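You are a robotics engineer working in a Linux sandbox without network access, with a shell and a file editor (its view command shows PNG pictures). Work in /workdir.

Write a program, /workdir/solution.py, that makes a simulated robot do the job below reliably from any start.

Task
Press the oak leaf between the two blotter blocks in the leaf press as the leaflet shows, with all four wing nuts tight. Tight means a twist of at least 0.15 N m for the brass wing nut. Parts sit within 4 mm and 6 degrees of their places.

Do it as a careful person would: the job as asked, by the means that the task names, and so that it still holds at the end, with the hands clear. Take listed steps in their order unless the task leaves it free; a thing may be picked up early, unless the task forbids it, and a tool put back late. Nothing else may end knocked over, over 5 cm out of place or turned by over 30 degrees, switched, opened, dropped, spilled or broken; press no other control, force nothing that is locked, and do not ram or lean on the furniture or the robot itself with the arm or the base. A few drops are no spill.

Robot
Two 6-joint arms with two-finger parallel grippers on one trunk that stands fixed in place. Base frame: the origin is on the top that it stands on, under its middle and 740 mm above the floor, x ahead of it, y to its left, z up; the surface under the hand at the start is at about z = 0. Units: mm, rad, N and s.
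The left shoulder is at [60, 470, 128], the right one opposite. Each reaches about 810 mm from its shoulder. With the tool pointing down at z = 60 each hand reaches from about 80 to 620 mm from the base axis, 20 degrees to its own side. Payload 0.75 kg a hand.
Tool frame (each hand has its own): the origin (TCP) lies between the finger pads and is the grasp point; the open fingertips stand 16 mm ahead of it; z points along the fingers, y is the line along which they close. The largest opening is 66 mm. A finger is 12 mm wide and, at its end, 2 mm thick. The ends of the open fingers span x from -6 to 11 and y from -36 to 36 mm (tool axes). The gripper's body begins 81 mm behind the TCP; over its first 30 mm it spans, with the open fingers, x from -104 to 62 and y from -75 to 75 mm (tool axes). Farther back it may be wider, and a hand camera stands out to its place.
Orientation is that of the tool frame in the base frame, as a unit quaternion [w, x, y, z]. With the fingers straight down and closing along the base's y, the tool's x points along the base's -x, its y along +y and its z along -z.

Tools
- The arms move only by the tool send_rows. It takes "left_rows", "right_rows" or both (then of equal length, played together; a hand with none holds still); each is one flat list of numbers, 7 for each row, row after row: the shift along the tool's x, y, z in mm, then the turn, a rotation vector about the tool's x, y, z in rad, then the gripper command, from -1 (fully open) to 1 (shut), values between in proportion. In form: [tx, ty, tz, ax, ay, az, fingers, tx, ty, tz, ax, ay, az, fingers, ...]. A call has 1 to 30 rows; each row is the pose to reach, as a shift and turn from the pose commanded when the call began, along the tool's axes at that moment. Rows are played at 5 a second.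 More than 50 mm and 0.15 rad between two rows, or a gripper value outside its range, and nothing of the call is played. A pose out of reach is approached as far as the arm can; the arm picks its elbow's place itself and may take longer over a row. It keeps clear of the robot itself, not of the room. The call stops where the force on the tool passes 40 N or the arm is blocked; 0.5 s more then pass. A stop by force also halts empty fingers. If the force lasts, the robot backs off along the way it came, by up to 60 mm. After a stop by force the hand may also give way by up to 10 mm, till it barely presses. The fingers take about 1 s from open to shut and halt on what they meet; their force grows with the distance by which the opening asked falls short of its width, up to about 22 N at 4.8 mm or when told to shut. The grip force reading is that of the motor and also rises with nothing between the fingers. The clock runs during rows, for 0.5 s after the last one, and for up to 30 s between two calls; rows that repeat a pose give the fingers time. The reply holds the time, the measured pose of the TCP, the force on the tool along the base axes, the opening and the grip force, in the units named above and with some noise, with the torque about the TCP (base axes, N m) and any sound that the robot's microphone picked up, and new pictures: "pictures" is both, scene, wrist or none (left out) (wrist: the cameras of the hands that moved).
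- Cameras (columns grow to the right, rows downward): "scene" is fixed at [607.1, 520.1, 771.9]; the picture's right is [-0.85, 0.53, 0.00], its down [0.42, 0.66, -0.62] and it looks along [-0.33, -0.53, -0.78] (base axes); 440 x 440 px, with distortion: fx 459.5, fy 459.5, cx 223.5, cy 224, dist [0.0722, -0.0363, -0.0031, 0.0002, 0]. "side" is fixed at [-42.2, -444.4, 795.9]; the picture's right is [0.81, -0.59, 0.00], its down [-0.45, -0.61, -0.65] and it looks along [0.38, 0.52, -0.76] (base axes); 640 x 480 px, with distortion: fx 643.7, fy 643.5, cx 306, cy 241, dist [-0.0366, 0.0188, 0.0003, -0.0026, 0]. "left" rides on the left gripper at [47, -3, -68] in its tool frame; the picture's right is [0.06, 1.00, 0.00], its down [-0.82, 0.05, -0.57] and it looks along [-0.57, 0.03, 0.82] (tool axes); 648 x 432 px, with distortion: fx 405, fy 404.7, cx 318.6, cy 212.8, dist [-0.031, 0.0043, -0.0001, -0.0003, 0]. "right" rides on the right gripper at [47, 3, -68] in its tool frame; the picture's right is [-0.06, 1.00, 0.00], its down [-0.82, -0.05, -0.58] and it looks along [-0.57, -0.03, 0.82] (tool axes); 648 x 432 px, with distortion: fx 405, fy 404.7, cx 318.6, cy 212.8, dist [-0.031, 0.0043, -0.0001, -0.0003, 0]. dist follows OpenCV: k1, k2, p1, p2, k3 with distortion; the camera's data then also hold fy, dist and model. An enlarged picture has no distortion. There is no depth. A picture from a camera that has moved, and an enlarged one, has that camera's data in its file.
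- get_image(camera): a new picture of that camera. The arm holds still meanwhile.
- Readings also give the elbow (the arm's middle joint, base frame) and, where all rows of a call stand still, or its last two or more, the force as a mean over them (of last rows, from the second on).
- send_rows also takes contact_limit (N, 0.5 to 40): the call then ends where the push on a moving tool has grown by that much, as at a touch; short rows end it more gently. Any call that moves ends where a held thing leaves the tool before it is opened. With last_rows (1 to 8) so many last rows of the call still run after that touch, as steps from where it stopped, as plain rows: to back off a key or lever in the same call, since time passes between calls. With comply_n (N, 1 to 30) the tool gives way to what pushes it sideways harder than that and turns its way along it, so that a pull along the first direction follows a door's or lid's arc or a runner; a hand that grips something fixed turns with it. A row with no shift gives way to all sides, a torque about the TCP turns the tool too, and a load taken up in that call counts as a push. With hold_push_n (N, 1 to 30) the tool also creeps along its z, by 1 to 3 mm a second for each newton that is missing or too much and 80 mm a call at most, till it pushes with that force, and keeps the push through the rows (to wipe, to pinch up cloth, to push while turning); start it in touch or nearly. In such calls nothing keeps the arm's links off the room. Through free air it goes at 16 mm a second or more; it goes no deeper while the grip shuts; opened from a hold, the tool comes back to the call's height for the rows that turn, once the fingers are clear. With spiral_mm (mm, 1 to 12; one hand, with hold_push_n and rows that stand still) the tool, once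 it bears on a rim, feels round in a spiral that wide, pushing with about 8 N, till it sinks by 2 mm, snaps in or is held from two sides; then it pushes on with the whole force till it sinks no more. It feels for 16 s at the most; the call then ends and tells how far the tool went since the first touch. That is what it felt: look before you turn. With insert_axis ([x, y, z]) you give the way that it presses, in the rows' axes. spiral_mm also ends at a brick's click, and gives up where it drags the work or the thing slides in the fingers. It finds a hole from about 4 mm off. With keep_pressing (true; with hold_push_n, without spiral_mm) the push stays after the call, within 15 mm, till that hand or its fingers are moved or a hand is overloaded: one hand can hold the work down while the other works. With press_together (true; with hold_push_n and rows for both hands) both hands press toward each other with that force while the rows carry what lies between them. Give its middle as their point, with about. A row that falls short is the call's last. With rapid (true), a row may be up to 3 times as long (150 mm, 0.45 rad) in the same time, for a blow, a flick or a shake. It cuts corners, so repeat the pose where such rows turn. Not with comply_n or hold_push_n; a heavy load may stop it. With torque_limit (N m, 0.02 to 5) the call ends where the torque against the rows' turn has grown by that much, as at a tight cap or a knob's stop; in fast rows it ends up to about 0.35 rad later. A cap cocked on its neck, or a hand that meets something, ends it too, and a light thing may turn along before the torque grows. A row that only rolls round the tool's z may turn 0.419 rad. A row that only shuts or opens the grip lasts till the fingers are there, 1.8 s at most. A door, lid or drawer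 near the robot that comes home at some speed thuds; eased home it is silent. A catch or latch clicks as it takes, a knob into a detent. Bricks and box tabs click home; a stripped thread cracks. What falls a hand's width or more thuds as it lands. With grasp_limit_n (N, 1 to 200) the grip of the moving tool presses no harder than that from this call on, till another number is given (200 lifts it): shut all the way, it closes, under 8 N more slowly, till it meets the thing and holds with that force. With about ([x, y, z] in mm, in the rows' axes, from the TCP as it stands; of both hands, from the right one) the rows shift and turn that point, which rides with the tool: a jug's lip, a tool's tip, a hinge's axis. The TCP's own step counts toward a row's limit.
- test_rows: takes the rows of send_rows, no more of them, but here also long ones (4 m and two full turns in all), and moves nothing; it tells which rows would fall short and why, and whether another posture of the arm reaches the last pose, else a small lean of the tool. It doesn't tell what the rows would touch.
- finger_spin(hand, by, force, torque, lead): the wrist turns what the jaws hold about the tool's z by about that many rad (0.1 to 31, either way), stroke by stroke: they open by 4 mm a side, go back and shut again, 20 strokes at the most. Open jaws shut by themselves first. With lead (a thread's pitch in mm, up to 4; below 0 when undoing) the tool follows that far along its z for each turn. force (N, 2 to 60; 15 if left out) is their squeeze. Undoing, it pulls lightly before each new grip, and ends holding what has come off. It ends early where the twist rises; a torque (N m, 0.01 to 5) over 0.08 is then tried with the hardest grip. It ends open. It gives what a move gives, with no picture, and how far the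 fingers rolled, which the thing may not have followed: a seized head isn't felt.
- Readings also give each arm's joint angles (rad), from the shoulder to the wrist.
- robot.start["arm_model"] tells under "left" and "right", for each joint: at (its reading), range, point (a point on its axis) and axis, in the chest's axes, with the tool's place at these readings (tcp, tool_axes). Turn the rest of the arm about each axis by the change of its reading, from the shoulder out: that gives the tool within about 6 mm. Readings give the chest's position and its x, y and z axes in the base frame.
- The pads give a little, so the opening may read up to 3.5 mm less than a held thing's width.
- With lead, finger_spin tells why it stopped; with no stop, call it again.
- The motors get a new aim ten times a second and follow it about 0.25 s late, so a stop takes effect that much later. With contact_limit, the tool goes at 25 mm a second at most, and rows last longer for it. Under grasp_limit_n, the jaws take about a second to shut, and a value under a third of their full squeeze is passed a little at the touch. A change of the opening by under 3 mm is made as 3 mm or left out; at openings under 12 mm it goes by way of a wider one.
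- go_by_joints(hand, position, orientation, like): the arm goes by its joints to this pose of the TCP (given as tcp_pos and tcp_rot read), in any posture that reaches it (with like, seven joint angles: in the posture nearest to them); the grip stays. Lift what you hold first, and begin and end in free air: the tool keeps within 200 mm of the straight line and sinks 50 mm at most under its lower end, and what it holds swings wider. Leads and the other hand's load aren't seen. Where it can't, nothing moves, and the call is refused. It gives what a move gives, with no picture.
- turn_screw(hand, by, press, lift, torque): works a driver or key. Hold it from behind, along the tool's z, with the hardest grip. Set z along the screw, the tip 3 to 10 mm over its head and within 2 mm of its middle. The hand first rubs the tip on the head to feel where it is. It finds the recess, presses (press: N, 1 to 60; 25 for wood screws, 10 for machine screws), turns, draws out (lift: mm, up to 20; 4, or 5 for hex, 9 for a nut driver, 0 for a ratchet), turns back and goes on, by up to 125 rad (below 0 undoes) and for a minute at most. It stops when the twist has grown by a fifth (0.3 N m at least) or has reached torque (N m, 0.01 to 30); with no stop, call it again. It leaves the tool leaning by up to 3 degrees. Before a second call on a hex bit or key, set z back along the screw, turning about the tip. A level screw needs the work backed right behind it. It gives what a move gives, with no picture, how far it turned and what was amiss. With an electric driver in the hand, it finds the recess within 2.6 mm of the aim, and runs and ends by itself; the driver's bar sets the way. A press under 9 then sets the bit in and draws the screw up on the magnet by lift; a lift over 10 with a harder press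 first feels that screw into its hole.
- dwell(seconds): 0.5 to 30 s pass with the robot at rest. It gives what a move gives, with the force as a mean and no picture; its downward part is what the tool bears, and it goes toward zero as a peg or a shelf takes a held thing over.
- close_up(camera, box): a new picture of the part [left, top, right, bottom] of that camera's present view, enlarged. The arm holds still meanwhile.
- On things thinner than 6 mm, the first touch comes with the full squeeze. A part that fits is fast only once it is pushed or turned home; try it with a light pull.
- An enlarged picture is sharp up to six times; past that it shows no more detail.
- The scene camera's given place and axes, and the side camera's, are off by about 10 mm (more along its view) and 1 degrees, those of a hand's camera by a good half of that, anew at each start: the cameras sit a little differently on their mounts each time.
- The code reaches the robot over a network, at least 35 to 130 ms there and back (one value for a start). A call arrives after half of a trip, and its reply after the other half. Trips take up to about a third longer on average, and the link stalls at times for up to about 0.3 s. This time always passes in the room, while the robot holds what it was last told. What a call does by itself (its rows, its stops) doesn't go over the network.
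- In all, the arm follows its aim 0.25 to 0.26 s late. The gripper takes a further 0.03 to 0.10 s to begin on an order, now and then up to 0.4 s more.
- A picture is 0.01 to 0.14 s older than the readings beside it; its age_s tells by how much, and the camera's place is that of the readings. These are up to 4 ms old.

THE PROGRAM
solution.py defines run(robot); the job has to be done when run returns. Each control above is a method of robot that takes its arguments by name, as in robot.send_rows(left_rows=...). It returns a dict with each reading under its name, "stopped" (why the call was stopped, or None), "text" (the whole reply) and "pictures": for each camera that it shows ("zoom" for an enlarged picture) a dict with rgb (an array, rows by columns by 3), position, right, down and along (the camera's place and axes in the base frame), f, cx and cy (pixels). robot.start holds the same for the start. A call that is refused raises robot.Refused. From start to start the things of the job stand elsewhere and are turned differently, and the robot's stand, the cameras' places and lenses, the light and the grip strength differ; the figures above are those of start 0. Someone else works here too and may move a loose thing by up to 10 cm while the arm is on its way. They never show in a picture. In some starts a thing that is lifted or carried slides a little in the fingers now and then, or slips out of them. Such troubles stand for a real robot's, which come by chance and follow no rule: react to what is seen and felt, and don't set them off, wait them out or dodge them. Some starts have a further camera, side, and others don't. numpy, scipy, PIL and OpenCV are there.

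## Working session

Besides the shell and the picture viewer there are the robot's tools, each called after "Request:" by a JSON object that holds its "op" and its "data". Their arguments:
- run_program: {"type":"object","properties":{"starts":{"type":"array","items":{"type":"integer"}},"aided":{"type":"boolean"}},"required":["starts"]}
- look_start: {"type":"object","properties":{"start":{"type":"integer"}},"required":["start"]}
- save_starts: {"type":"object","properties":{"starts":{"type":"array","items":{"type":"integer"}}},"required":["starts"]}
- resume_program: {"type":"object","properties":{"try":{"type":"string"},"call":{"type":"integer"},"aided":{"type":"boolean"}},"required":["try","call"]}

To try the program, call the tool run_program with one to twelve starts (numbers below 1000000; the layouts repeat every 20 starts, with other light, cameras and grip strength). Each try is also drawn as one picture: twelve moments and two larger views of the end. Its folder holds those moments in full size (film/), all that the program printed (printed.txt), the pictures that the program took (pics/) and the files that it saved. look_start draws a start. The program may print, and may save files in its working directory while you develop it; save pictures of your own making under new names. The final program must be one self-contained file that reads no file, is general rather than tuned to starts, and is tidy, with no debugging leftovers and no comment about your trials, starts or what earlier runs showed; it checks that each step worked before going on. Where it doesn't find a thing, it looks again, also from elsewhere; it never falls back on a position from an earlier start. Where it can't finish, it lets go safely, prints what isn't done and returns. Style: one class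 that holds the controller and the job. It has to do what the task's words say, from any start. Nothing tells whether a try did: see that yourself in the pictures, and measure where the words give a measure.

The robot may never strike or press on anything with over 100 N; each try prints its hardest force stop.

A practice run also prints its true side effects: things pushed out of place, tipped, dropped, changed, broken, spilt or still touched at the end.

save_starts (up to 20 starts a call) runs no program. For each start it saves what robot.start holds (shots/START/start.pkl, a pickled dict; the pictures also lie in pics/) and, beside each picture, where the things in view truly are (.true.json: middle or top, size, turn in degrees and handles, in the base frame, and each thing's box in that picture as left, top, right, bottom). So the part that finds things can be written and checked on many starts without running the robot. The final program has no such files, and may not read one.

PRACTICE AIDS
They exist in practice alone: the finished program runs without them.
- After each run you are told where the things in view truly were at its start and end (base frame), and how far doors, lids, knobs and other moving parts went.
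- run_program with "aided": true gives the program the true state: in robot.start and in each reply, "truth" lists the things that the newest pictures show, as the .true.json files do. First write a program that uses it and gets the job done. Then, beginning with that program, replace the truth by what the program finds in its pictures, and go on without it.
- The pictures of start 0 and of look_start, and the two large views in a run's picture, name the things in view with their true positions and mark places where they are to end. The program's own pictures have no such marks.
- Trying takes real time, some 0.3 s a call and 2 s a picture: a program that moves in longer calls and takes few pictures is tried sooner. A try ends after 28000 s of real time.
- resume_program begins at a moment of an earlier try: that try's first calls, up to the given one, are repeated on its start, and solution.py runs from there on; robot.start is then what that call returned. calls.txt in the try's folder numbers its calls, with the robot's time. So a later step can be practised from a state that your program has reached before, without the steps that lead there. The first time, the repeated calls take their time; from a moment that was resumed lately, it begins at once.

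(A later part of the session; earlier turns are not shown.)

```bash
cd /workdir && ls && wc -l p*.py && cat p1_geom.py p2_vision.py
```

```text
dev
p1_geom.py
p2_vision.py
p3_models.py
p4_space.py
p5_control.py
p6_job.py
pics
runs
shots
solution.py
start0
  126 p1_geom.py
  255 p2_vision.py
  123 p3_models.py
   18 p4_space.py
  224 p5_control.py
   61 p6_job.py
  807 total
"""Press the oak leaf between two blotters in the leaf press and tighten its four wing nuts.

All poses are 4 x 4 matrices in the base frame, in mm and rad. The readings of the arms are off
by degrees, so the program first calibrates each arm and its camera on the press base. Every
part is then located by fitting its edges to pictures of the hand cameras.
"""
from types import SimpleNamespace

import cv2
import numpy as np
from numpy.linalg import inv, norm
from scipy.optimize import least_squares
from scipy.spatial.transform import Rotation

# ---------------------------------------------------------------------------------- poses


def pose(position=(0, 0, 0), rotation=np.eye(3)):
    T = np.eye(4)
    T[:3, :3], T[:3, 3] = rotation, position
    return T


def shift(x=0., y=0., z=0.):
    return pose((x, y, z))


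def turn(x=0., y=0., z=0.):
    return pose(rotation=cv2.Rodrigues(np.array([x, y, z], float))[0])


def twist(six):
    """The pose with this shift and rotation vector."""
    return shift(*six[:3]) @ turn(*six[3:])


def untwist(T):
    return np.r_[T[:3, 3], Rotation.from_matrix(T[:3, :3]).as_rotvec()]


def level(x, y, z, yaw):
    return shift(x, y, z) @ turn(z=yaw)


def yaw_of(T):
    return np.arctan2(T[1, 0] - T[0, 1], T[0, 0] + T[1, 1])


def tilt_of(T):
    return np.arccos(np.clip(T[2, 2], -1, 1))


def wrap(angle, period=2 * np.pi):
    return (angle + period / 2) % period - period / 2


def apply(T, points):
    return np.asarray(points, float) @ T[:3, :3].T + T[:3, 3]


DOWN = turn(y=np.pi)  # fingers down, the camera looking along x
FLIP = turn(z=np.pi)

# ----------------------------------------------------------------------------- kinematics

JOINTS = [0, 1, 3, 4, 5, 6]  # the entries of a reading that are real joints


def make_arm(name, start):
    """An arm's geometry with all joints at zero, and its state."""
    model = start["arm_model"][name]
    at, points, axes, limits = (np.array(model[key], float)[JOINTS]
                                for key in ("at", "point", "axis", "range"))
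    T, home_points, signs = shift(*np.round(start["chest position"])), [], []
    for angle, point, axis in zip(at, points, axes):
        home_points.append(apply(T, point))
        signs.append(np.sign((T[:3, :3] @ axis).sum()))
        T = T @ shift(*point) @ turn(*-angle * axis / norm(axis)) @ shift(*-point)
    _, shoulder, elbow, _, wrist, _ = home_points
    return SimpleNamespace(
        name=name, side=np.sign(shoulder[1]), sign=np.array(signs), limits=limits.T,
        shoulder=shoulder, upper=(elbow - shoulder) * [1, 0, 1], fore=norm(wrist - elbow),
        hand=norm(apply(T, model["tcp"]) - wrist),
        q=at, command=at, offset=np.zeros(6), sag=np.zeros(6), fingers=-1., gap=66.)


def forward(arm, q):
    a = q * arm.sign
    return (shift(*arm.shoulder) @ turn(z=a[0]) @ turn(y=a[1]) @ shift(*arm.upper) @ turn(y=a[2])
            @ shift(z=arm.fore) @ turn(z=a[3]) @ turn(y=a[4]) @ turn(z=a[5]) @ shift(z=arm.hand))


def stretch(arm, T):
    """The distance from the shoulder to the wrist with the tool at T."""
    return norm(T[:3, 3] - arm.hand * T[:3, 2] - arm.shoulder)


def inverse(arm, T, like):
    """The joint angles that reach T, or come closest to it, with the wrist posture of `like`."""
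    d, upper = T[:3, 3] - arm.hand * T[:3, 2] - arm.shoulder, norm(arm.upper)
    span = np.clip(norm(d), 50, upper + arm.fore - 1e-3)
    heading, lean = np.arctan2(d[1], d[0]), np.arctan2(norm(d[:2]), d[2])
    upper_lean = (lean - np.arccos((span**2 + upper**2 - arm.fore**2) / (2 * span * upper))
                  - np.arctan2(arm.upper[0], arm.upper[2]))
    fore_lean = lean + np.arccos((span**2 + arm.fore**2 - upper**2) / (2 * span * arm.fore))
    W = turn(y=-fore_lean) @ turn(z=-heading) @ T
    options = [arm.sign * [heading, upper_lean, fore_lean - upper_lean,
                           np.arctan2(s * W[1, 2], s * W[0, 2]), s * np.arccos(min(W[2, 2], 1)),
                           np.arctan2(s * W[2, 1], -s * W[2, 0])] for s in (1, -1)]
    return min(options, key=lambda q: norm((q - like)[3:5]))


def droop(arm, q):
    """How far each joint rests from its command: the middle and half the width of the dead band."""
    lever = (apply(turn(y=q[1]), arm.upper)[0] + arm.fore * np.sin(q[1] + q[2]) - 450) / 100
    return (np.array([0, -17 - 3.8 * lever, -8.5, 0, 0, 0]) / 1000 + arm.sag,
            np.array([2.5, 13.5 + 3.5 * lever, 7, 3, 3, 2.5]) / 1000)


def strain(arm, T):
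    """The joint angles for T and how awkward they are, which is infinite out of reach."""
    q = inverse(arm, T, [0, 0, 0, 0, 1.5, 0])
    span = stretch(arm, T)
    if span > 594 or (q < arm.limits[0] + .12).any() or (q > arm.limits[1] - .12).any() or q[4] < .35:
        return q, np.inf
    return q, (max(span - 550, 0) / 20)**2 + .1 * q[5]**2 + .5 * q[3]**2

# --------------------------------------------------------------------------------- vision
# A model maps the camera's place, in the part's frame, to groups of edge samples. A sample is a
# point and its tangent. A group also says what its edges look like: a "step" towards the inside,
# "any" step or a dark "line", in which mix of brightness, redness and yellowness, and how strong.


def make_view(picture):
    """A picture without distortion, as brightness, redness and yellowness."""
    K = np.array([[picture["f"], 0, picture["cx"]],
                  [0, picture.get("fy", picture["f"]), picture["cy"]], [0, 0, 1]])
    rgb = picture["rgb"]
    if "dist" in picture:
        maps = cv2.initUndistortRectifyMap(K, np.array(picture["dist"], float), None, K,
                                           rgb.shape[1::-1], cv2.CV_32FC1)
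        rgb = cv2.remap(rgb, *maps, cv2.INTER_CUBIC, borderMode=cv2.BORDER_REPLICATE)
    axes = np.transpose([picture["right"], picture["down"], picture["along"]])
    log = np.log(cv2.GaussianBlur(rgb.astype(np.float32), (0, 0), .7) + 10)
    return SimpleNamespace(
        K=K, T=pose(picture["position"], Rotation.from_matrix(axes).as_matrix()), rgb=rgb,
        tones=np.dstack([log.mean(2), log[..., 0] - log[..., 1], log[..., 1] - log[..., 2]]),
        free=np.ones(rgb.shape[:2], np.uint8))


def project(view, points):
    seen = apply(inv(view.T), points)
    return seen[..., :2] / np.maximum(seen[..., 2:], 1) * np.diag(view.K)[:2] + view.K[:2, 2]


def on_plane(view, pixel, z):
    """Where the ray of this pixel comes down to the height z."""
    ray = view.T[:3, :3] @ inv(view.K) @ [*pixel, 1]
    return view.T[:3, 3] + ray * (z - view.T[2, 3]) / ray[2]


def sample(image, pixels):
    return cv2.remap(image, pixels.astype(np.float32), None, cv2.INTER_LINEAR,
                     borderMode=cv2.BORDER_REPLICATE)


def visible(view, pixels):
    return cv2.remap(view.free, pixels.astype(np.float32), None, cv2.INTER_NEAREST) > 0


def hide(view, points, margin=3):
    """Mark what the convex hull of these points covers as unusable."""
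    hull = cv2.convexHull(project(view, points).clip(-5000, 5000).round().astype(np.int32))
    cv2.fillConvexPoly(view.free, hull, 0)
    cv2.polylines(view.free, [hull], True, 0, round(2 * margin))


def along(corners, step, closed=True):
    """Edge samples along a polygon."""
    corners = np.asarray(corners, float)
    corners = np.vstack([corners, corners[:1]]) if closed else corners
    sides = np.diff(corners, axis=0)
    lengths = norm(sides, axis=1) + 1e-9
    ends = np.cumsum(lengths)
    count = max(1, round(ends[-1] / step))
    s = (np.arange(count) + .5) * ends[-1] / count
    k = np.searchsorted(ends, s)
    tangents = sides[k] / lengths[k, None]
    return np.hstack([corners[k + 1] - (ends[k] - s)[:, None] * tangents, tangents])


def rectangle(a, b, z=0.):
    return np.array([[a, b, z], [-a, b, z], [-a, -b, z], [a, -b, z]], float)


def circle(radius, z, centre=(0, 0), count=20):
    angles = np.arange(count) * 2 * np.pi / count
    return np.c_[centre[0] + radius * np.cos(angles), centre[1] + radius * np.sin(angles),
                 np.full(count, z)]


def silhouette(solids, eye, step):
    """Edge samples around a union of convex solids, each given by its corners."""
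    ahead = np.vstack(solids).mean(0) - eye
    ahead /= norm(ahead)
    right = np.cross(ahead, np.eye(3)[np.argmin(abs(ahead))])
    axes = np.array([right, np.cross(ahead, right), ahead * norm(right)]).T

    def flatten(points):
        seen = (points - eye) @ axes
        return 1000 * seen[:, :2] / seen[:, 2:]

    rims = [solid[cv2.convexHull(flatten(solid).astype(np.float32), clockwise=True,
                                 returnPoints=False)[:, 0]] for solid in solids]
    edges = []
    for rim in rims:
        samples = along(rim, step)
        for other in rims:
            if other is not rim:
                corners = flatten(other)
                sides = np.roll(corners, -1, 0) - corners
                d = flatten(samples[:, :3])[:, None] - corners
                outside = (sides[:, 0] * d[..., 1] - sides[:, 1] * d[..., 0]) / norm(sides, axis=1)
                samples = samples[outside.max(1) > 1]
        edges.append(samples)
    return np.vstack(edges)


def find_edges(view, T, model, reach):
    """Rows of a model point, the pixel where its edge shows, the edge's normal and a weight."""
    found = []
    steps = np.arange(-reach - 3, reach + 4.)
    for samples, kind, mix, strength in model(apply(inv(T), view.T[:3, 3])):
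        if not len(samples):
            continue
        pixels = project(view, apply(T, samples[:, :3]))
        tangents = project(view, apply(T, samples[:, :3] + .1 * samples[:, 3:])) - pixels
        tangents /= norm(tangents, axis=1, keepdims=True) + 1e-12
        normals = tangents[:, ::-1] * [1, -1]
        grid = pixels[:, None] + steps[:, None] * normals[:, None]
        tones = sum(sample(view.tones, grid + k * tangents[:, None]) for k in (-1, 0, 1)) / 3
        bias, tones = .75 * (tones[:, 4:-2, 0] - tones[:, 2:-4, 0]) * (kind != "line"), tones * mix
        if kind == "line":
            score = ((tones[:, 6:] + tones[:, :-6]) / 2 - tones[:, 3:-3]).sum(2)
        else:
            rise = tones[:, 4:-2] - tones[:, 2:-4]
            score = rise.sum(2) if kind == "step" else norm(rise, axis=2)
        free = visible(view, grid)
        free = free[:, 1:-5] & free[:, 5:-1]
        peak = (score[:, 1:-1] >= score[:, 2:]) & (score[:, 1:-1] >= score[:, :-2]) & free[:, 1:-1]
        rating = np.where(peak, score[:, 1:-1], 0) * np.exp(-.5 * (steps[4:-4] / reach)**2)
        i, j = np.arange(len(samples)), 1 + rating.argmax(1)
        before, best, after = score[i, j - 1], score[i, j], score[i, j + 1]
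        bend = np.minimum(before - 2 * best + after, -1e-9)
        offset = steps[3 + j] + bias[i, j] + np.clip((before - after) / 2 / bend, -.5, .5)
        weight = np.clip(best / strength - .3, 0, 1) * peak[i, j - 1]
        rows = np.c_[samples[:, :3], pixels + offset[:, None] * normals, normals, weight]
        found.append(rows[free[:, reach]])
    return np.vstack(found)


def fit(views, model, guess, spread, reaches=(16, 10, 6, 4, 3, 3), begin=None):
    """Fit a model's edges to the views. `spread` is how unsure the guess is, along its axes."""
    T, prior = guess if begin is None else begin, 1 / np.square(spread)
    for reach in reaches:
        edges = [find_edges(view, T, model, reach) for view in views]

        def misses(T):
            return np.concatenate([((project(view, apply(T, rows[:, :3])) - rows[:, 3:5])
                                    * rows[:, 5:7]).sum(1) for view, rows in zip(views, edges)])

        strength = np.concatenate([rows[:, 7] for rows in edges])
        miss, step, away = misses(T), np.zeros(6), untwist(inv(guess) @ T)
        J = np.transpose([(misses(T @ twist(d)) - miss) / d.sum()
                          for d in np.diag([1e-2] * 3 + [1e-4] * 3)])
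        for scale in np.maximum(reach / np.array([1.5, 3, 5, 5]), .6):
            weight = strength / (1 + ((miss + J @ step) / scale)**2)**2 / scale**2
            information = (J.T * weight) @ J
            step = -np.linalg.solve(information + np.diag(prior), J.T @ (weight * miss) + prior * away)
        T = T @ twist(step)
    support = strength[abs(misses(T)) < 1.3].sum()
    return SimpleNamespace(T=T, support=support, share=support / max(len(miss), 1),
                           information=information)


def from_above(view, z, xs, ys):
    """The view's tones on a level grid at the height z, and where they are usable."""
    X, Y = np.meshgrid(xs, ys)
    points = np.dstack([X, Y, np.full_like(X, z)])
    pixels = project(view, points)
    free = cv2.erode(visible(view, pixels).astype(np.uint8), np.ones((5, 5))) > 0
    free &= norm(points[..., :2] - view.T[:2, 3], axis=2) < 2.2 * (view.T[2, 3] - z)
    pixel_size = norm(points.mean((0, 1)) - view.T[:3, 3]) / view.K[0, 0]
    tones = cv2.GaussianBlur(view.tones, (0, 0), max(.4 * (xs[1] - xs[0]) / pixel_size, .3))
    return cv2.GaussianBlur(sample(tones, pixels), (0, 0), .7), free


def edge_maps(tones, free, kind, mix, strength, slack):
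    """How well an edge shows within `slack` cells of every cell, for 24 directions."""
    dy, dx = np.gradient(tones * np.float32(mix), axis=(0, 1))
    maps = []
    for angle in np.arange(24, dtype=np.float32) * np.float32(np.pi / 12):
        c, s = np.cos(angle), np.sin(angle)
        rise, cross = c * dx + s * dy, c * dy - s * dx
        if kind == "line":
            gy, gx = np.gradient(rise.sum(2))
            score = 6 * (c * gx + s * gy) - 4 * abs(c * gy - s * gx)
        elif kind == "step":
            score = 2 * (rise.sum(2) - abs(cross.sum(2)))
        else:
            score = 2 * (norm(rise, axis=2) - norm(cross, axis=2))
        score = cv2.dilate(np.clip(score / strength, 0, 1) * free, np.ones((2 * slack + 1,) * 2))
        maps.append(cv2.GaussianBlur(np.where(free, score, .3).astype(np.float32), (0, 0), slack))
    return np.array(maps)


def vote(maps, samples, cell, margin):
    """How well level edge samples show when they are shifted to each cell within the margin."""
    places = (samples[:, :2] / cell).round().astype(int).clip(-margin, margin) + margin
    bins = (np.arctan2(samples[:, 3], -samples[:, 4]) * 12 / np.pi).round().astype(int) % 24
    rows, columns = np.array(maps.shape[1:]) - 2 * margin
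    return sum(maps[k, j:j + rows, i:i + columns] for (i, j), k in zip(places, bins))


def candidates(view, model, z, count, period=np.pi):
    """The level poses at the height z at which a flat model's edges show best."""
    xs, ys, margin = np.arange(40, 580, 1.5), np.arange(-480, 500, 1.5), 45
    tones, free = from_above(view, z, xs, ys)
    if not free.any():
        return []
    xs, ys, crop = xs[free.any(0)], ys[free.any(1)], np.ix_(free.any(1), free.any(0))
    yaws, votes = np.arange(0, period, np.pi / 36), 0
    for samples, *look in model(np.array([0, 0, 1e4])):
        samples = samples[abs(samples[:, 2]) < 10].reshape(-1, 3)
        if len(samples):
            maps = np.pad(edge_maps(tones[crop], free[crop], *look, 2)[:, ::2, ::2],
                          [(0, 0), (margin, margin), (margin, margin)], constant_values=.3)
            votes += np.array([vote(maps, apply(turn(z=yaw), samples).reshape(-1, 6), 3, margin)
                               for yaw in yaws])
    best = []
    for _ in range(count):
        k, j, i = np.unravel_index(votes.argmax(), votes.shape)
        best.append(level(xs[2 * i], ys[2 * j], z, yaws[k]))
        votes[abs(wrap(yaws - yaws[k], period)) < .3, max(j - 6, 0):j + 7, max(i - 6, 0):i + 7] = 0
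    return best


def spots(view, z):
    """The places at the height z where something small and coloured shows, the clearest first."""
    xs, ys = np.arange(40, 580, 1.5), np.arange(-480, 500, 1.5)
    tones, free = from_above(view, z, xs, ys)
    dy, dx = np.gradient(tones * np.float32([.3, .5, 1]), axis=(0, 1))
    weight = free / ((dx**2 + dy**2).sum(2) + .05**2)
    xx, yy, xy = (cv2.GaussianBlur((a * b).sum(2) * weight, (0, 0), 6)
                  for a, b in ((dx, dx), (dy, dy), (dx, dy)))
    score = xx + yy - np.hypot(xx - yy, 2 * xy)
    j, i = np.nonzero((score == cv2.dilate(score, np.ones((21, 21)))) & (score > .08))
    return [np.array([xs[i[k]], ys[j[k]], z]) for k in np.argsort(-score[j, i])]


def solid_candidates(view, model, point, poses, reach, count):
    """Those of the poses, moved sideways by up to `reach`, at which a small model shows best."""
    cell, margin = .6, 60
    steps = cell * np.arange(-round(reach / cell) - margin, round(reach / cell) + margin + 1)
    eye = view.T[:3, 3]
    tones, free = from_above(view, point[2], point[0] + steps, point[1] + steps)
    maps, best = edge_maps(tones, free, *model(eye)[0][1:], 1), []
    for T in poses:
        samples = model(apply(inv(T), eye))[0][0]
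        rays = apply(T, [samples[:, :3], samples[:, :3] + samples[:, 3:]]) - eye
        here, ahead = eye - point + rays * (point[2] - eye[2]) / rays[..., 2:]
        votes = vote(maps, np.c_[here, ahead - here], cell, margin) / len(samples)
        j, i = np.unravel_index(votes.argmax(), votes.shape)
        best.append((votes.max(), shift(steps[margin + i], steps[margin + j]) @ T))
    return sorted(best, key=lambda pair: -pair[0])[:count]


def whitener(found, floor):
    """The matrix that scales the error of a fitted pose to standard deviations."""
    covariance = 9 * inv(found.information + 1e-4 * np.eye(6)) + np.diag(np.square(floor))
    return inv(np.linalg.cholesky(covariance))
```

```bash
cd /workdir && cat p3_models.py p4_space.py p5_control.py
```

```text
# ---------------------------------------------------------------------------------- parts
# A flat part's frame lies in the middle of its top face, x along its length. A nut's frame lies
# in the middle of its boss's top face, x along its wings and z the way they point.

BOARD_TOP, BASE_TOP = 9., 30.
STUDS = rectangle(89, 39)
STUD_HEIGHT, STUD_RADIUS, HOLE_RADIUS = 41.5, 3., 3.75
PLATE_THICKNESS, BLOTTER_THICKNESS, BASE_THICKNESS = 14., 9., 21.
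BOSS_RADIUS, BOSS_HEIGHT, BORE_RADIUS, WING_HALF = 7.25, 10., 3.4, 1.8
WING = np.array([(6.9, -7), (12.2, -4.4), (17.5, 1.8), (17.9, 3.7), (17.9, 7.4), (17, 9.7),
                 (14.7, 10.8), (11, 10.8), (9.6, 9.6), (5.7, 0)])
KNOB_HEIGHT = 23.
KNOB = np.array([(15.6 * np.cos(a), KNOB_HEIGHT + 10.3 * np.sin(a)) for a in np.linspace(-1.2, 1.2, 7)])
LEAF = np.array([(-55.7, 1), (-46, 6.8), (-40, 9.6), (-34, 11), (-30, 10.3), (-28, 9), (-20, 15.5),
                 (-12.5, 19.8), (-7, 21), (-2, 19.5), (1, 16.5), (2, 14.3), (10, 21.8), (15, 25),
                 (19.5, 26.1), (24, 24.5), (28, 20), (29.8, 15.2), (35, 21), (41.5, 23.2), (47, 21),
                 (52, 15.5), (55.4, 9.5), (58, 11), (62, 9.7), (66, 5), (67.5, 0)]) - [5.6, 0]


def slab_edges(half_length, half_width, thickness, eye):
    """A slab's top edges that face away from the eye, those that face it, and its visible feet."""
    far, near = [np.zeros((0, 6))], [np.zeros((0, 6))]
    corners = rectangle(half_length, half_width)
    for a, b in zip(corners, np.roll(corners, -1, 0)):
        (far if np.cross(b - a, eye - a)[2] > 0 else near).append(along([a, b], 4, False)[1:-1])
    near = np.vstack(near)
    return np.vstack(far), near, near - [0, 0, thickness, 0, 0, 0]


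def stud_edges(eye, lowest):
    sides = []
    for stud in STUDS:
        aside = np.cross([0, 0, 1], eye - stud)
        aside *= STUD_RADIUS / norm(aside)
        low, high = stud + [0, 0, lowest], stud + [0, 0, STUD_HEIGHT - 2]
        sides += [along([low + aside, high + aside], 3, False),
                  along([high - aside, low - aside], 3, False)]
    return np.vstack(sides)


def base_model(eye):
    far, _, _ = slab_edges(105, 55, BASE_THICKNESS, eye)
    return [(along(rectangle(76.2, 30.3), 4), "line", (1, 0, 0), .06),
            (far, "step", (0, 1, 0), .03), (stud_edges(eye, 6), "step", (.2, -1, -1), .08)]


def blotter_model(eye):
    far, near, feet = slab_edges(74, 28, BLOTTER_THICKNESS, eye)
    return [(far, "step", (1, -.5, -.5), .15), (near, "step", (1, 0, 0), .08),
            (feet, "step", (.3, -1, -1), .15)]


def leaf_model(eye):
    outline = np.vstack([LEAF * [1, -1], LEAF[-2::-1]])
    return [(along(np.c_[outline, np.full(len(outline), -.5)], 3), "step", (0, 1, .3), .08)]


def plate_model(eye):
    far, near, _ = slab_edges(105, 55, PLATE_THICKNESS, eye)
    holes = np.vstack([along(circle(HOLE_RADIUS, 0, stud), 1.6) for stud in STUDS])
    return [(far, "any", (.5, 1, 1), .05), (near, "step", (1, 0, 0), .15),
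            (holes, "step", (-1, 0, 0), .25), (knob_edges(eye), "any", (.5, 1, 1), .15)]


def knob_edges(eye):
    return silhouette([np.vstack([circle(*ring) for ring in KNOB])], eye, 3)


def nut_solids():
    boss = np.vstack([circle(BOSS_RADIUS, 0), circle(BOSS_RADIUS, -BOSS_HEIGHT)])
    wing = np.vstack([np.insert(WING, 1, y, axis=1) for y in (WING_HALF, -WING_HALF)])
    return [boss, wing, wing * [-1, 1, 1]]


NUT = nut_solids()


def nut_model(eye):
    edges, rise = [silhouette(NUT, eye, 1.2)], eye[2] / norm(eye)
    if rise > .6 or rise < -.4:
        edges.append(along(circle(BORE_RADIUS, 0 if rise > 0 else -BOSS_HEIGHT), 1.2))
    return [(np.vstack(edges), "any", (.6, 1, 1), .15)]


def nut_poses(x, y, floor):
    """The ways in which a nut can stand or lie around this point."""
    poses = [level(x, y, floor + BOSS_HEIGHT, yaw) for yaw in np.arange(18) * np.pi / 18]
    for pitch, height in ((90, 7.3), (110, 6.8)):
        poses += [level(x, y, floor + height, yaw) @ turn(x=np.radians(pitch))
                  for yaw in np.arange(30) * np.pi / 15]
    return poses


def finger_model(gap):
    """The outline of the fingers' ends, in the tool frame, as the hand's own camera sees it."""
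    corners = np.array([[16.8, 16.5, -19], [9.6, 1.65, 16], [9.6, 0, 16], [-.4, 0, 16],
                        [-13.1, 3.5, -19]]) + [0, gap / 2, 0]
    samples = np.vstack([along(corners, 1.2, False), along(corners[::-1] * [1, -1, 1], 1.2, False)])
    return lambda eye: [(samples, "step", (-1, 0, 0), .15)]


def box_corners(half_length, half_width, thickness):
    return np.vstack([rectangle(half_length, half_width), rectangle(half_length, half_width, -thickness)])


def make_part(name, model, corners, rest, period, width, grip, squeeze):
    """`rest` is the height of its frame at the start, `grip` where the fingers' ends go."""
    return SimpleNamespace(name=name, model=model, corners=corners, thickness=-corners[:, 2].min(),
                           rest=rest, period=period, width=width, grip=grip, squeeze=squeeze, T=None)


def make_blotter(name):
    return make_part(name, blotter_model, box_corners(74, 28, BLOTTER_THICKNESS), 30, np.pi, 56, (0, 0, -6.5), 8)


def make_leaf():
    return make_part("leaf", leaf_model, box_corners(62, 26, 2), 23, 2 * np.pi, 52, (13.9, 0, -5), 3)


def make_plate():
    return make_part("top plate", plate_model, box_corners(105, 55, PLATE_THICKNESS), 33, np.pi, 31,
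                     (0, 0, KNOB_HEIGHT - 11), 200)

# ---------------------------------------------------------------------------------- space


def finger_solids(gap):
    """The corners of both fingers in the tool frame."""
    finger = np.array([[9.6, 0, 16], [-.4, 0, 16], [9.6, 1.7, 16], [-.4, 1.7, 16], [23, 29, -50],
                       [-24, 29, -50], [-24, 6.5, -50], [23, 6.5, -50]]) + [0, gap / 2, 0]
    return [finger, finger * [1, -1, 1]]


def hand_points(gap):
    """Points on the outside of the hand, in the tool frame."""
    points = [along(rectangle(83, 75, z) - [21, 0, 0], 20)[:, :3] for z in (-81, -130)]
    points += [rectangle(14, 14, -64) + [54, 0, 0], circle(50, -200)]
    for finger in finger_solids(gap):
        points += [np.linspace(finger[i], finger[j], 14) for i, j in ((0, 7), (1, 6), (2, 4), (3, 5))]
    return np.vstack(points)


class Trouble(Exception):
    """A step did not work."""


class LeafPress:
    """The controller of both arms and the job."""

    def __init__(self, robot):
        self.robot = robot
        self.arms = self.left, self.right = [make_arm(name, robot.start) for name in ("left", "right")]
        for arm in self.arms:
            arm.mount = arm.camera = (inv(forward(arm, arm.q))
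                                      @ make_view(robot.start["pictures"][arm.name]).T)
        self.base = None
        self.wall = 465.
        self.stack = []

    # ------------------------------------------------------------------------- controller

    def tool(self, arm):
        """The true pose of the tool."""
        return forward(arm, arm.q + arm.offset)

    def read(self, reply, arm):
        w, *xyz = reply[arm.name + "_tcp_rot"]
        T = pose(reply[arm.name + "_tcp_pos"], Rotation.from_quat([*xyz, w]).as_matrix())
        arm.q = inverse(arm, T, np.array(reply[arm.name + "_joint angles"])[JOINTS])
        arm.gap = reply[arm.name + "_finger_gap"]
        return reply

    def anchor(self, arm):
        """Command a known pose near the present one, for later rows to count from."""
        arm.command = arm.q + droop(arm, arm.q)[0]
        T = forward(arm, arm.command)
        *xyz, w = Rotation.from_matrix(T[:3, :3]).as_quat().tolist()
        self.read(self.robot.go_by_joints(hand=arm.name, position=T[:3, 3].tolist(), orientation=[w, *xyz],
                                          like=np.insert(arm.command, 2, 0).tolist()), arm)

    def send(self, arm, commands, **options):
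        """Send joint commands as rows, with more rows in between where a step is too long."""
        chain = [arm.command]
        for command in commands:
            step = untwist(inv(forward(arm, chain[-1])) @ forward(arm, command))
            count = int(max(norm(step[:3]) / 46, norm(step[3:]) / .14)) + 1
            chain += list(np.linspace(chain[-1], command, count + 1)[1:])
        for first in range(1, len(chain), 30):
            origin, part = inv(forward(arm, arm.command)), chain[first:first + 30]
            rows = [[*untwist(origin @ forward(arm, command)), arm.fingers] for command in part]
            reply = self.read(self.robot.send_rows(**{arm.name + "_rows": np.ravel(rows).tolist()},
                                                   **options), arm)
            arm.command = part[-1]
            if reply["stopped"]:
                arm.command = arm.q + droop(arm, arm.q)[0]
                break
        return reply

    def move(self, arm, *goals, speed=1., **options):
        """Go along straight lines through these true poses, making up for the joints' friction."""
        q, commands = arm.q + arm.offset, []
        held, slack = q.copy(), arm.command - arm.q - droop(arm, arm.q)[0]
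        for goal in goals:
            end, origin = inverse(arm, goal, q), forward(arm, q)[:3, 3]
            rows = max(norm(goal[:3, 3] - origin) / 28, abs(end - q).max() / .1) / speed
            for share in (1 - np.cos(np.linspace(0, np.pi, int(rows) + 3)[1:])) / 2:
                between = q + share * (end - q)
                T = pose(origin + share * (goal[:3, 3] - origin), forward(arm, between)[:3, :3])
                between = inverse(arm, T, between)
                middle, band = droop(arm, between)
                moving = abs(between - held) > 1.5e-3
                slack = np.where(moving, np.sign(between - held) * band, np.clip(slack, -band, band))
                held[moving] = between[moving]
                commands.append(between - arm.offset + middle + slack)
            q = end
        return self.send(arm, commands, **options)

    def trim(self, arm, goal, tolerance=.5):
        """Take out the last millimetres sideways with the wrist, whose joints stick least."""
        wrist = np.array([0, 0, 0, 1, 1, 1])
        for attempt in range(5):
            error = untwist(inv(self.tool(arm)) @ goal)[[0, 1, 5]]
            if norm(error * [1, 1, 60]) < tolerance:
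                break
            here = inv(forward(arm, arm.q))
            J = np.transpose([untwist(here @ forward(arm, arm.q + d)) for d in np.eye(6)[3:] * 1e-4])
            step = np.r_[0, 0, 0, np.linalg.solve(J[[0, 1, 5]] / 1e-4, error)]
            command = arm.command + .8 * step if attempt else arm.q + droop(arm, arm.q)[0] + step
            self.send(arm, [command + wiggle * wrist for wiggle in (.014, -.01, .006, 0)])

    def set_gap(self, arm, gap, **options):
        arm.fingers = float(np.clip((33 - gap) / 33.8, -1, 1))
        return self.send(arm, [arm.command] * 2, **options)

    # ---------------------------------------------------------------------------- looking

    def aim(self, view):
        """Put a view where the calibration says that its camera was."""
        view.tool = forward(view.arm, view.q + view.arm.offset)
        view.T = view.tool @ view.arm.camera
        return view

    def look(self, arm, at=None, radius=30):
        """A view of the hand's camera, enlarged around a point if one is given."""
        if at is None:
            view = make_view(self.robot.get_image(camera=arm.name)["pictures"][arm.name])
        else:
            lens = self.robot.start["pictures"][arm.name]
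            seen = apply(inv(self.tool(arm) @ arm.camera), at)
            size = np.array(lens["rgb"].shape[1::-1])
            half = size * np.clip(lens["f"] * radius / seen[2] / size[1], .09, .45)
            centre = np.clip(seen[:2] / seen[2] * lens["f"] + [lens["cx"], lens["cy"]], half, size - half)
            box = np.r_[centre - half, centre + half].round().astype(int).tolist()
            view = make_view(self.robot.close_up(camera=arm.name, box=box)["pictures"]["zoom"])
        arm.q = inverse(arm, view.T @ inv(arm.mount), arm.q)
        view.arm, view.q = arm, arm.q
        self.aim(view)
        for finger in finger_solids(arm.gap):
            hide(view, apply(view.tool, finger), .9 * view.K[0, 0] / 100)
        return view

    def clear(self, T, height):
        """Whether the hand at T stays above this height, before the leaflet and off the camera pole."""
        x, y, z = apply(T, hand_points(66)).T
        return z.min() > height and (x - .7 * z).max() < self.wall and np.hypot(x, y).min() > 75

    def viewpoints(self, arm, point, distance):
        """The tool poses in reach from which the camera has this point in the middle of its view."""
        poses = []
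        for yaw in np.arange(0, 2 * np.pi, np.pi / 12):
            for pitch in np.radians([-20, -10, 0, 10, 20, 35]):
                T = level(*point, yaw) @ DOWN @ turn(y=pitch)
                T = T @ shift(*-apply(arm.camera, [0, 0, distance]))
                if stretch(arm, T) < 580 and strain(arm, T)[1] < np.inf and self.clear(T, 110):
                    poses.append(T)
        return poses

    def overlook(self, arm, point, distance):
        """Look at a point as steeply from above as the arm can."""
        def cost(T):
            return 6 * (T @ arm.camera)[2, 2] + .5 * strain(arm, T)[1] + .15 * norm(strain(arm, T)[0] - arm.q)

        poses = self.viewpoints(arm, point, distance)
        if poses:
            self.travel(arm, min(poses, key=cost))
        return self.look(arm)

    def travel(self, arm, goal, height=130):
        """Go to a pose by way of a safe height."""
        here = self.tool(arm)
        up, over = (shift(z=max(height - T[2, 3], 0)) @ T for T in (here, goal))
        self.move(arm, *[T for T, end in ((up, here), (over, goal)) if T[2, 3] > end[2, 3] + 2], goal)

    # ------------------------------------------------------------------------ calibration

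    def fit_fingers(self, arm):
        """Measure where the camera sits by how it sees its own fingers."""
        view = self.look(arm)
        view.free[:] = 1
        found = max((fit([view], finger_model(arm.gap), view.tool, [5, 5, 6, .008, .008, .008],
                         (30, 20, 12, 6, 4, 3), view.tool @ shift(x, y))
                     for x in (-4, 4) for y in (-4, 4)), key=lambda found: found.share)
        if found.share < .4:
            raise Trouble(f"the {arm.name} camera does not see its fingers")
        arm.fingers_seen = inv(view.T) @ found.T, whitener(found, [.1, .1, .2, .002, .002, .002])
        arm.camera = inv(arm.fingers_seen[0])

    def calibrate(self, sightings):
        """Fit the joints' offsets, the cameras' mounts and the base's pose to views of the base."""
        spread = np.r_[np.tile([.03, .008, .008, .05, .05, .05, 7, 7, 7, .01, .01, .01], 2), 50, 50, 1, 1]
        guess = level(*self.base[:2, 3], BASE_TOP, yaw_of(self.base))

        def residuals(x):
            for arm, values in zip(self.arms, x[:24].reshape(2, 12)):
                arm.offset, arm.camera = values[:6], arm.mount @ twist(values[6:])
            self.base = guess @ level(*x[24:])
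            return np.concatenate(
                [x / spread]
                + [arm.fingers_seen[1] @ untwist(arm.camera @ arm.fingers_seen[0]) for arm in self.arms]
                + [weights @ untwist(inv(self.base) @ self.aim(view).T @ seen)
                   for view, seen, weights in sightings])

        x = least_squares(residuals, np.zeros(len(spread)), x_scale=spread, max_nfev=8).x
        return residuals(least_squares(residuals, x, x_scale=spread, loss="soft_l1", f_scale=2,
                                       max_nfev=8).x)

    def sight_base(self, view):
        """The base's pose in a view taken before the calibration is complete."""
        guesses = candidates(view, base_model, BASE_TOP, 3)
        found = max((fit([view], base_model, guess, [15, 15, 15, .08, .08, .1], (24, 16, 10, 6, 4, 3, 3))
                     for guess in guesses), key=lambda found: found.support, default=None)
        if found is None or found.share < .7 or found.support < 110:
            return []
        if self.base is None:
            self.base = found.T
        elif abs(wrap(yaw_of(found.T) - yaw_of(self.base))) > np.pi / 2:
            found = fit([view], base_model, found.T @ FLIP, [15, 15, 15, .08, .08, .1], (3,))
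        return [(view, inv(view.T) @ found.T, whitener(found, [.3, .3, .4, .002, .002, .0015]))]

    def survey(self):
        """Find the base and calibrate both arms on it."""
        for arm in self.arms:
            self.anchor(arm)
            self.fit_fingers(arm)
        self.park(self.right)
        sightings = []
        for place in ((290, 30), (250, 110), (300, -70), (390, 50), (200, 0)):
            sightings = sightings or self.sight_base(self.overlook(self.left, (*place, BASE_TOP), 330))
        if not sightings:
            raise Trouble("the press base was not found")
        for arm in self.arms:
            poses = self.viewpoints(arm, (*self.base[:2, 3], BASE_TOP), 260)
            joints = np.array([strain(arm, T)[0] for T in poses]) * [1, 1, 1, 2, 2, 1]
            chosen = [np.argmin(abs(joints[:, 3]) + abs(joints[:, 5]))]
            while len(chosen) < 5:
                chosen.append(norm(joints[:, None] - joints[chosen], axis=2).min(1).argmax())
            for k in sorted(chosen, key=lambda k: joints[k, 5] * -np.sign(arm.q[5])):
                self.travel(arm, poses[k])
                sightings += self.sight_base(self.look(arm))
            self.park(arm)
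        return self.calibrate(sightings), sightings

    def park(self, arm):
        self.travel(arm, level(270, 330 * arm.side, 200, 0) @ DOWN)
```

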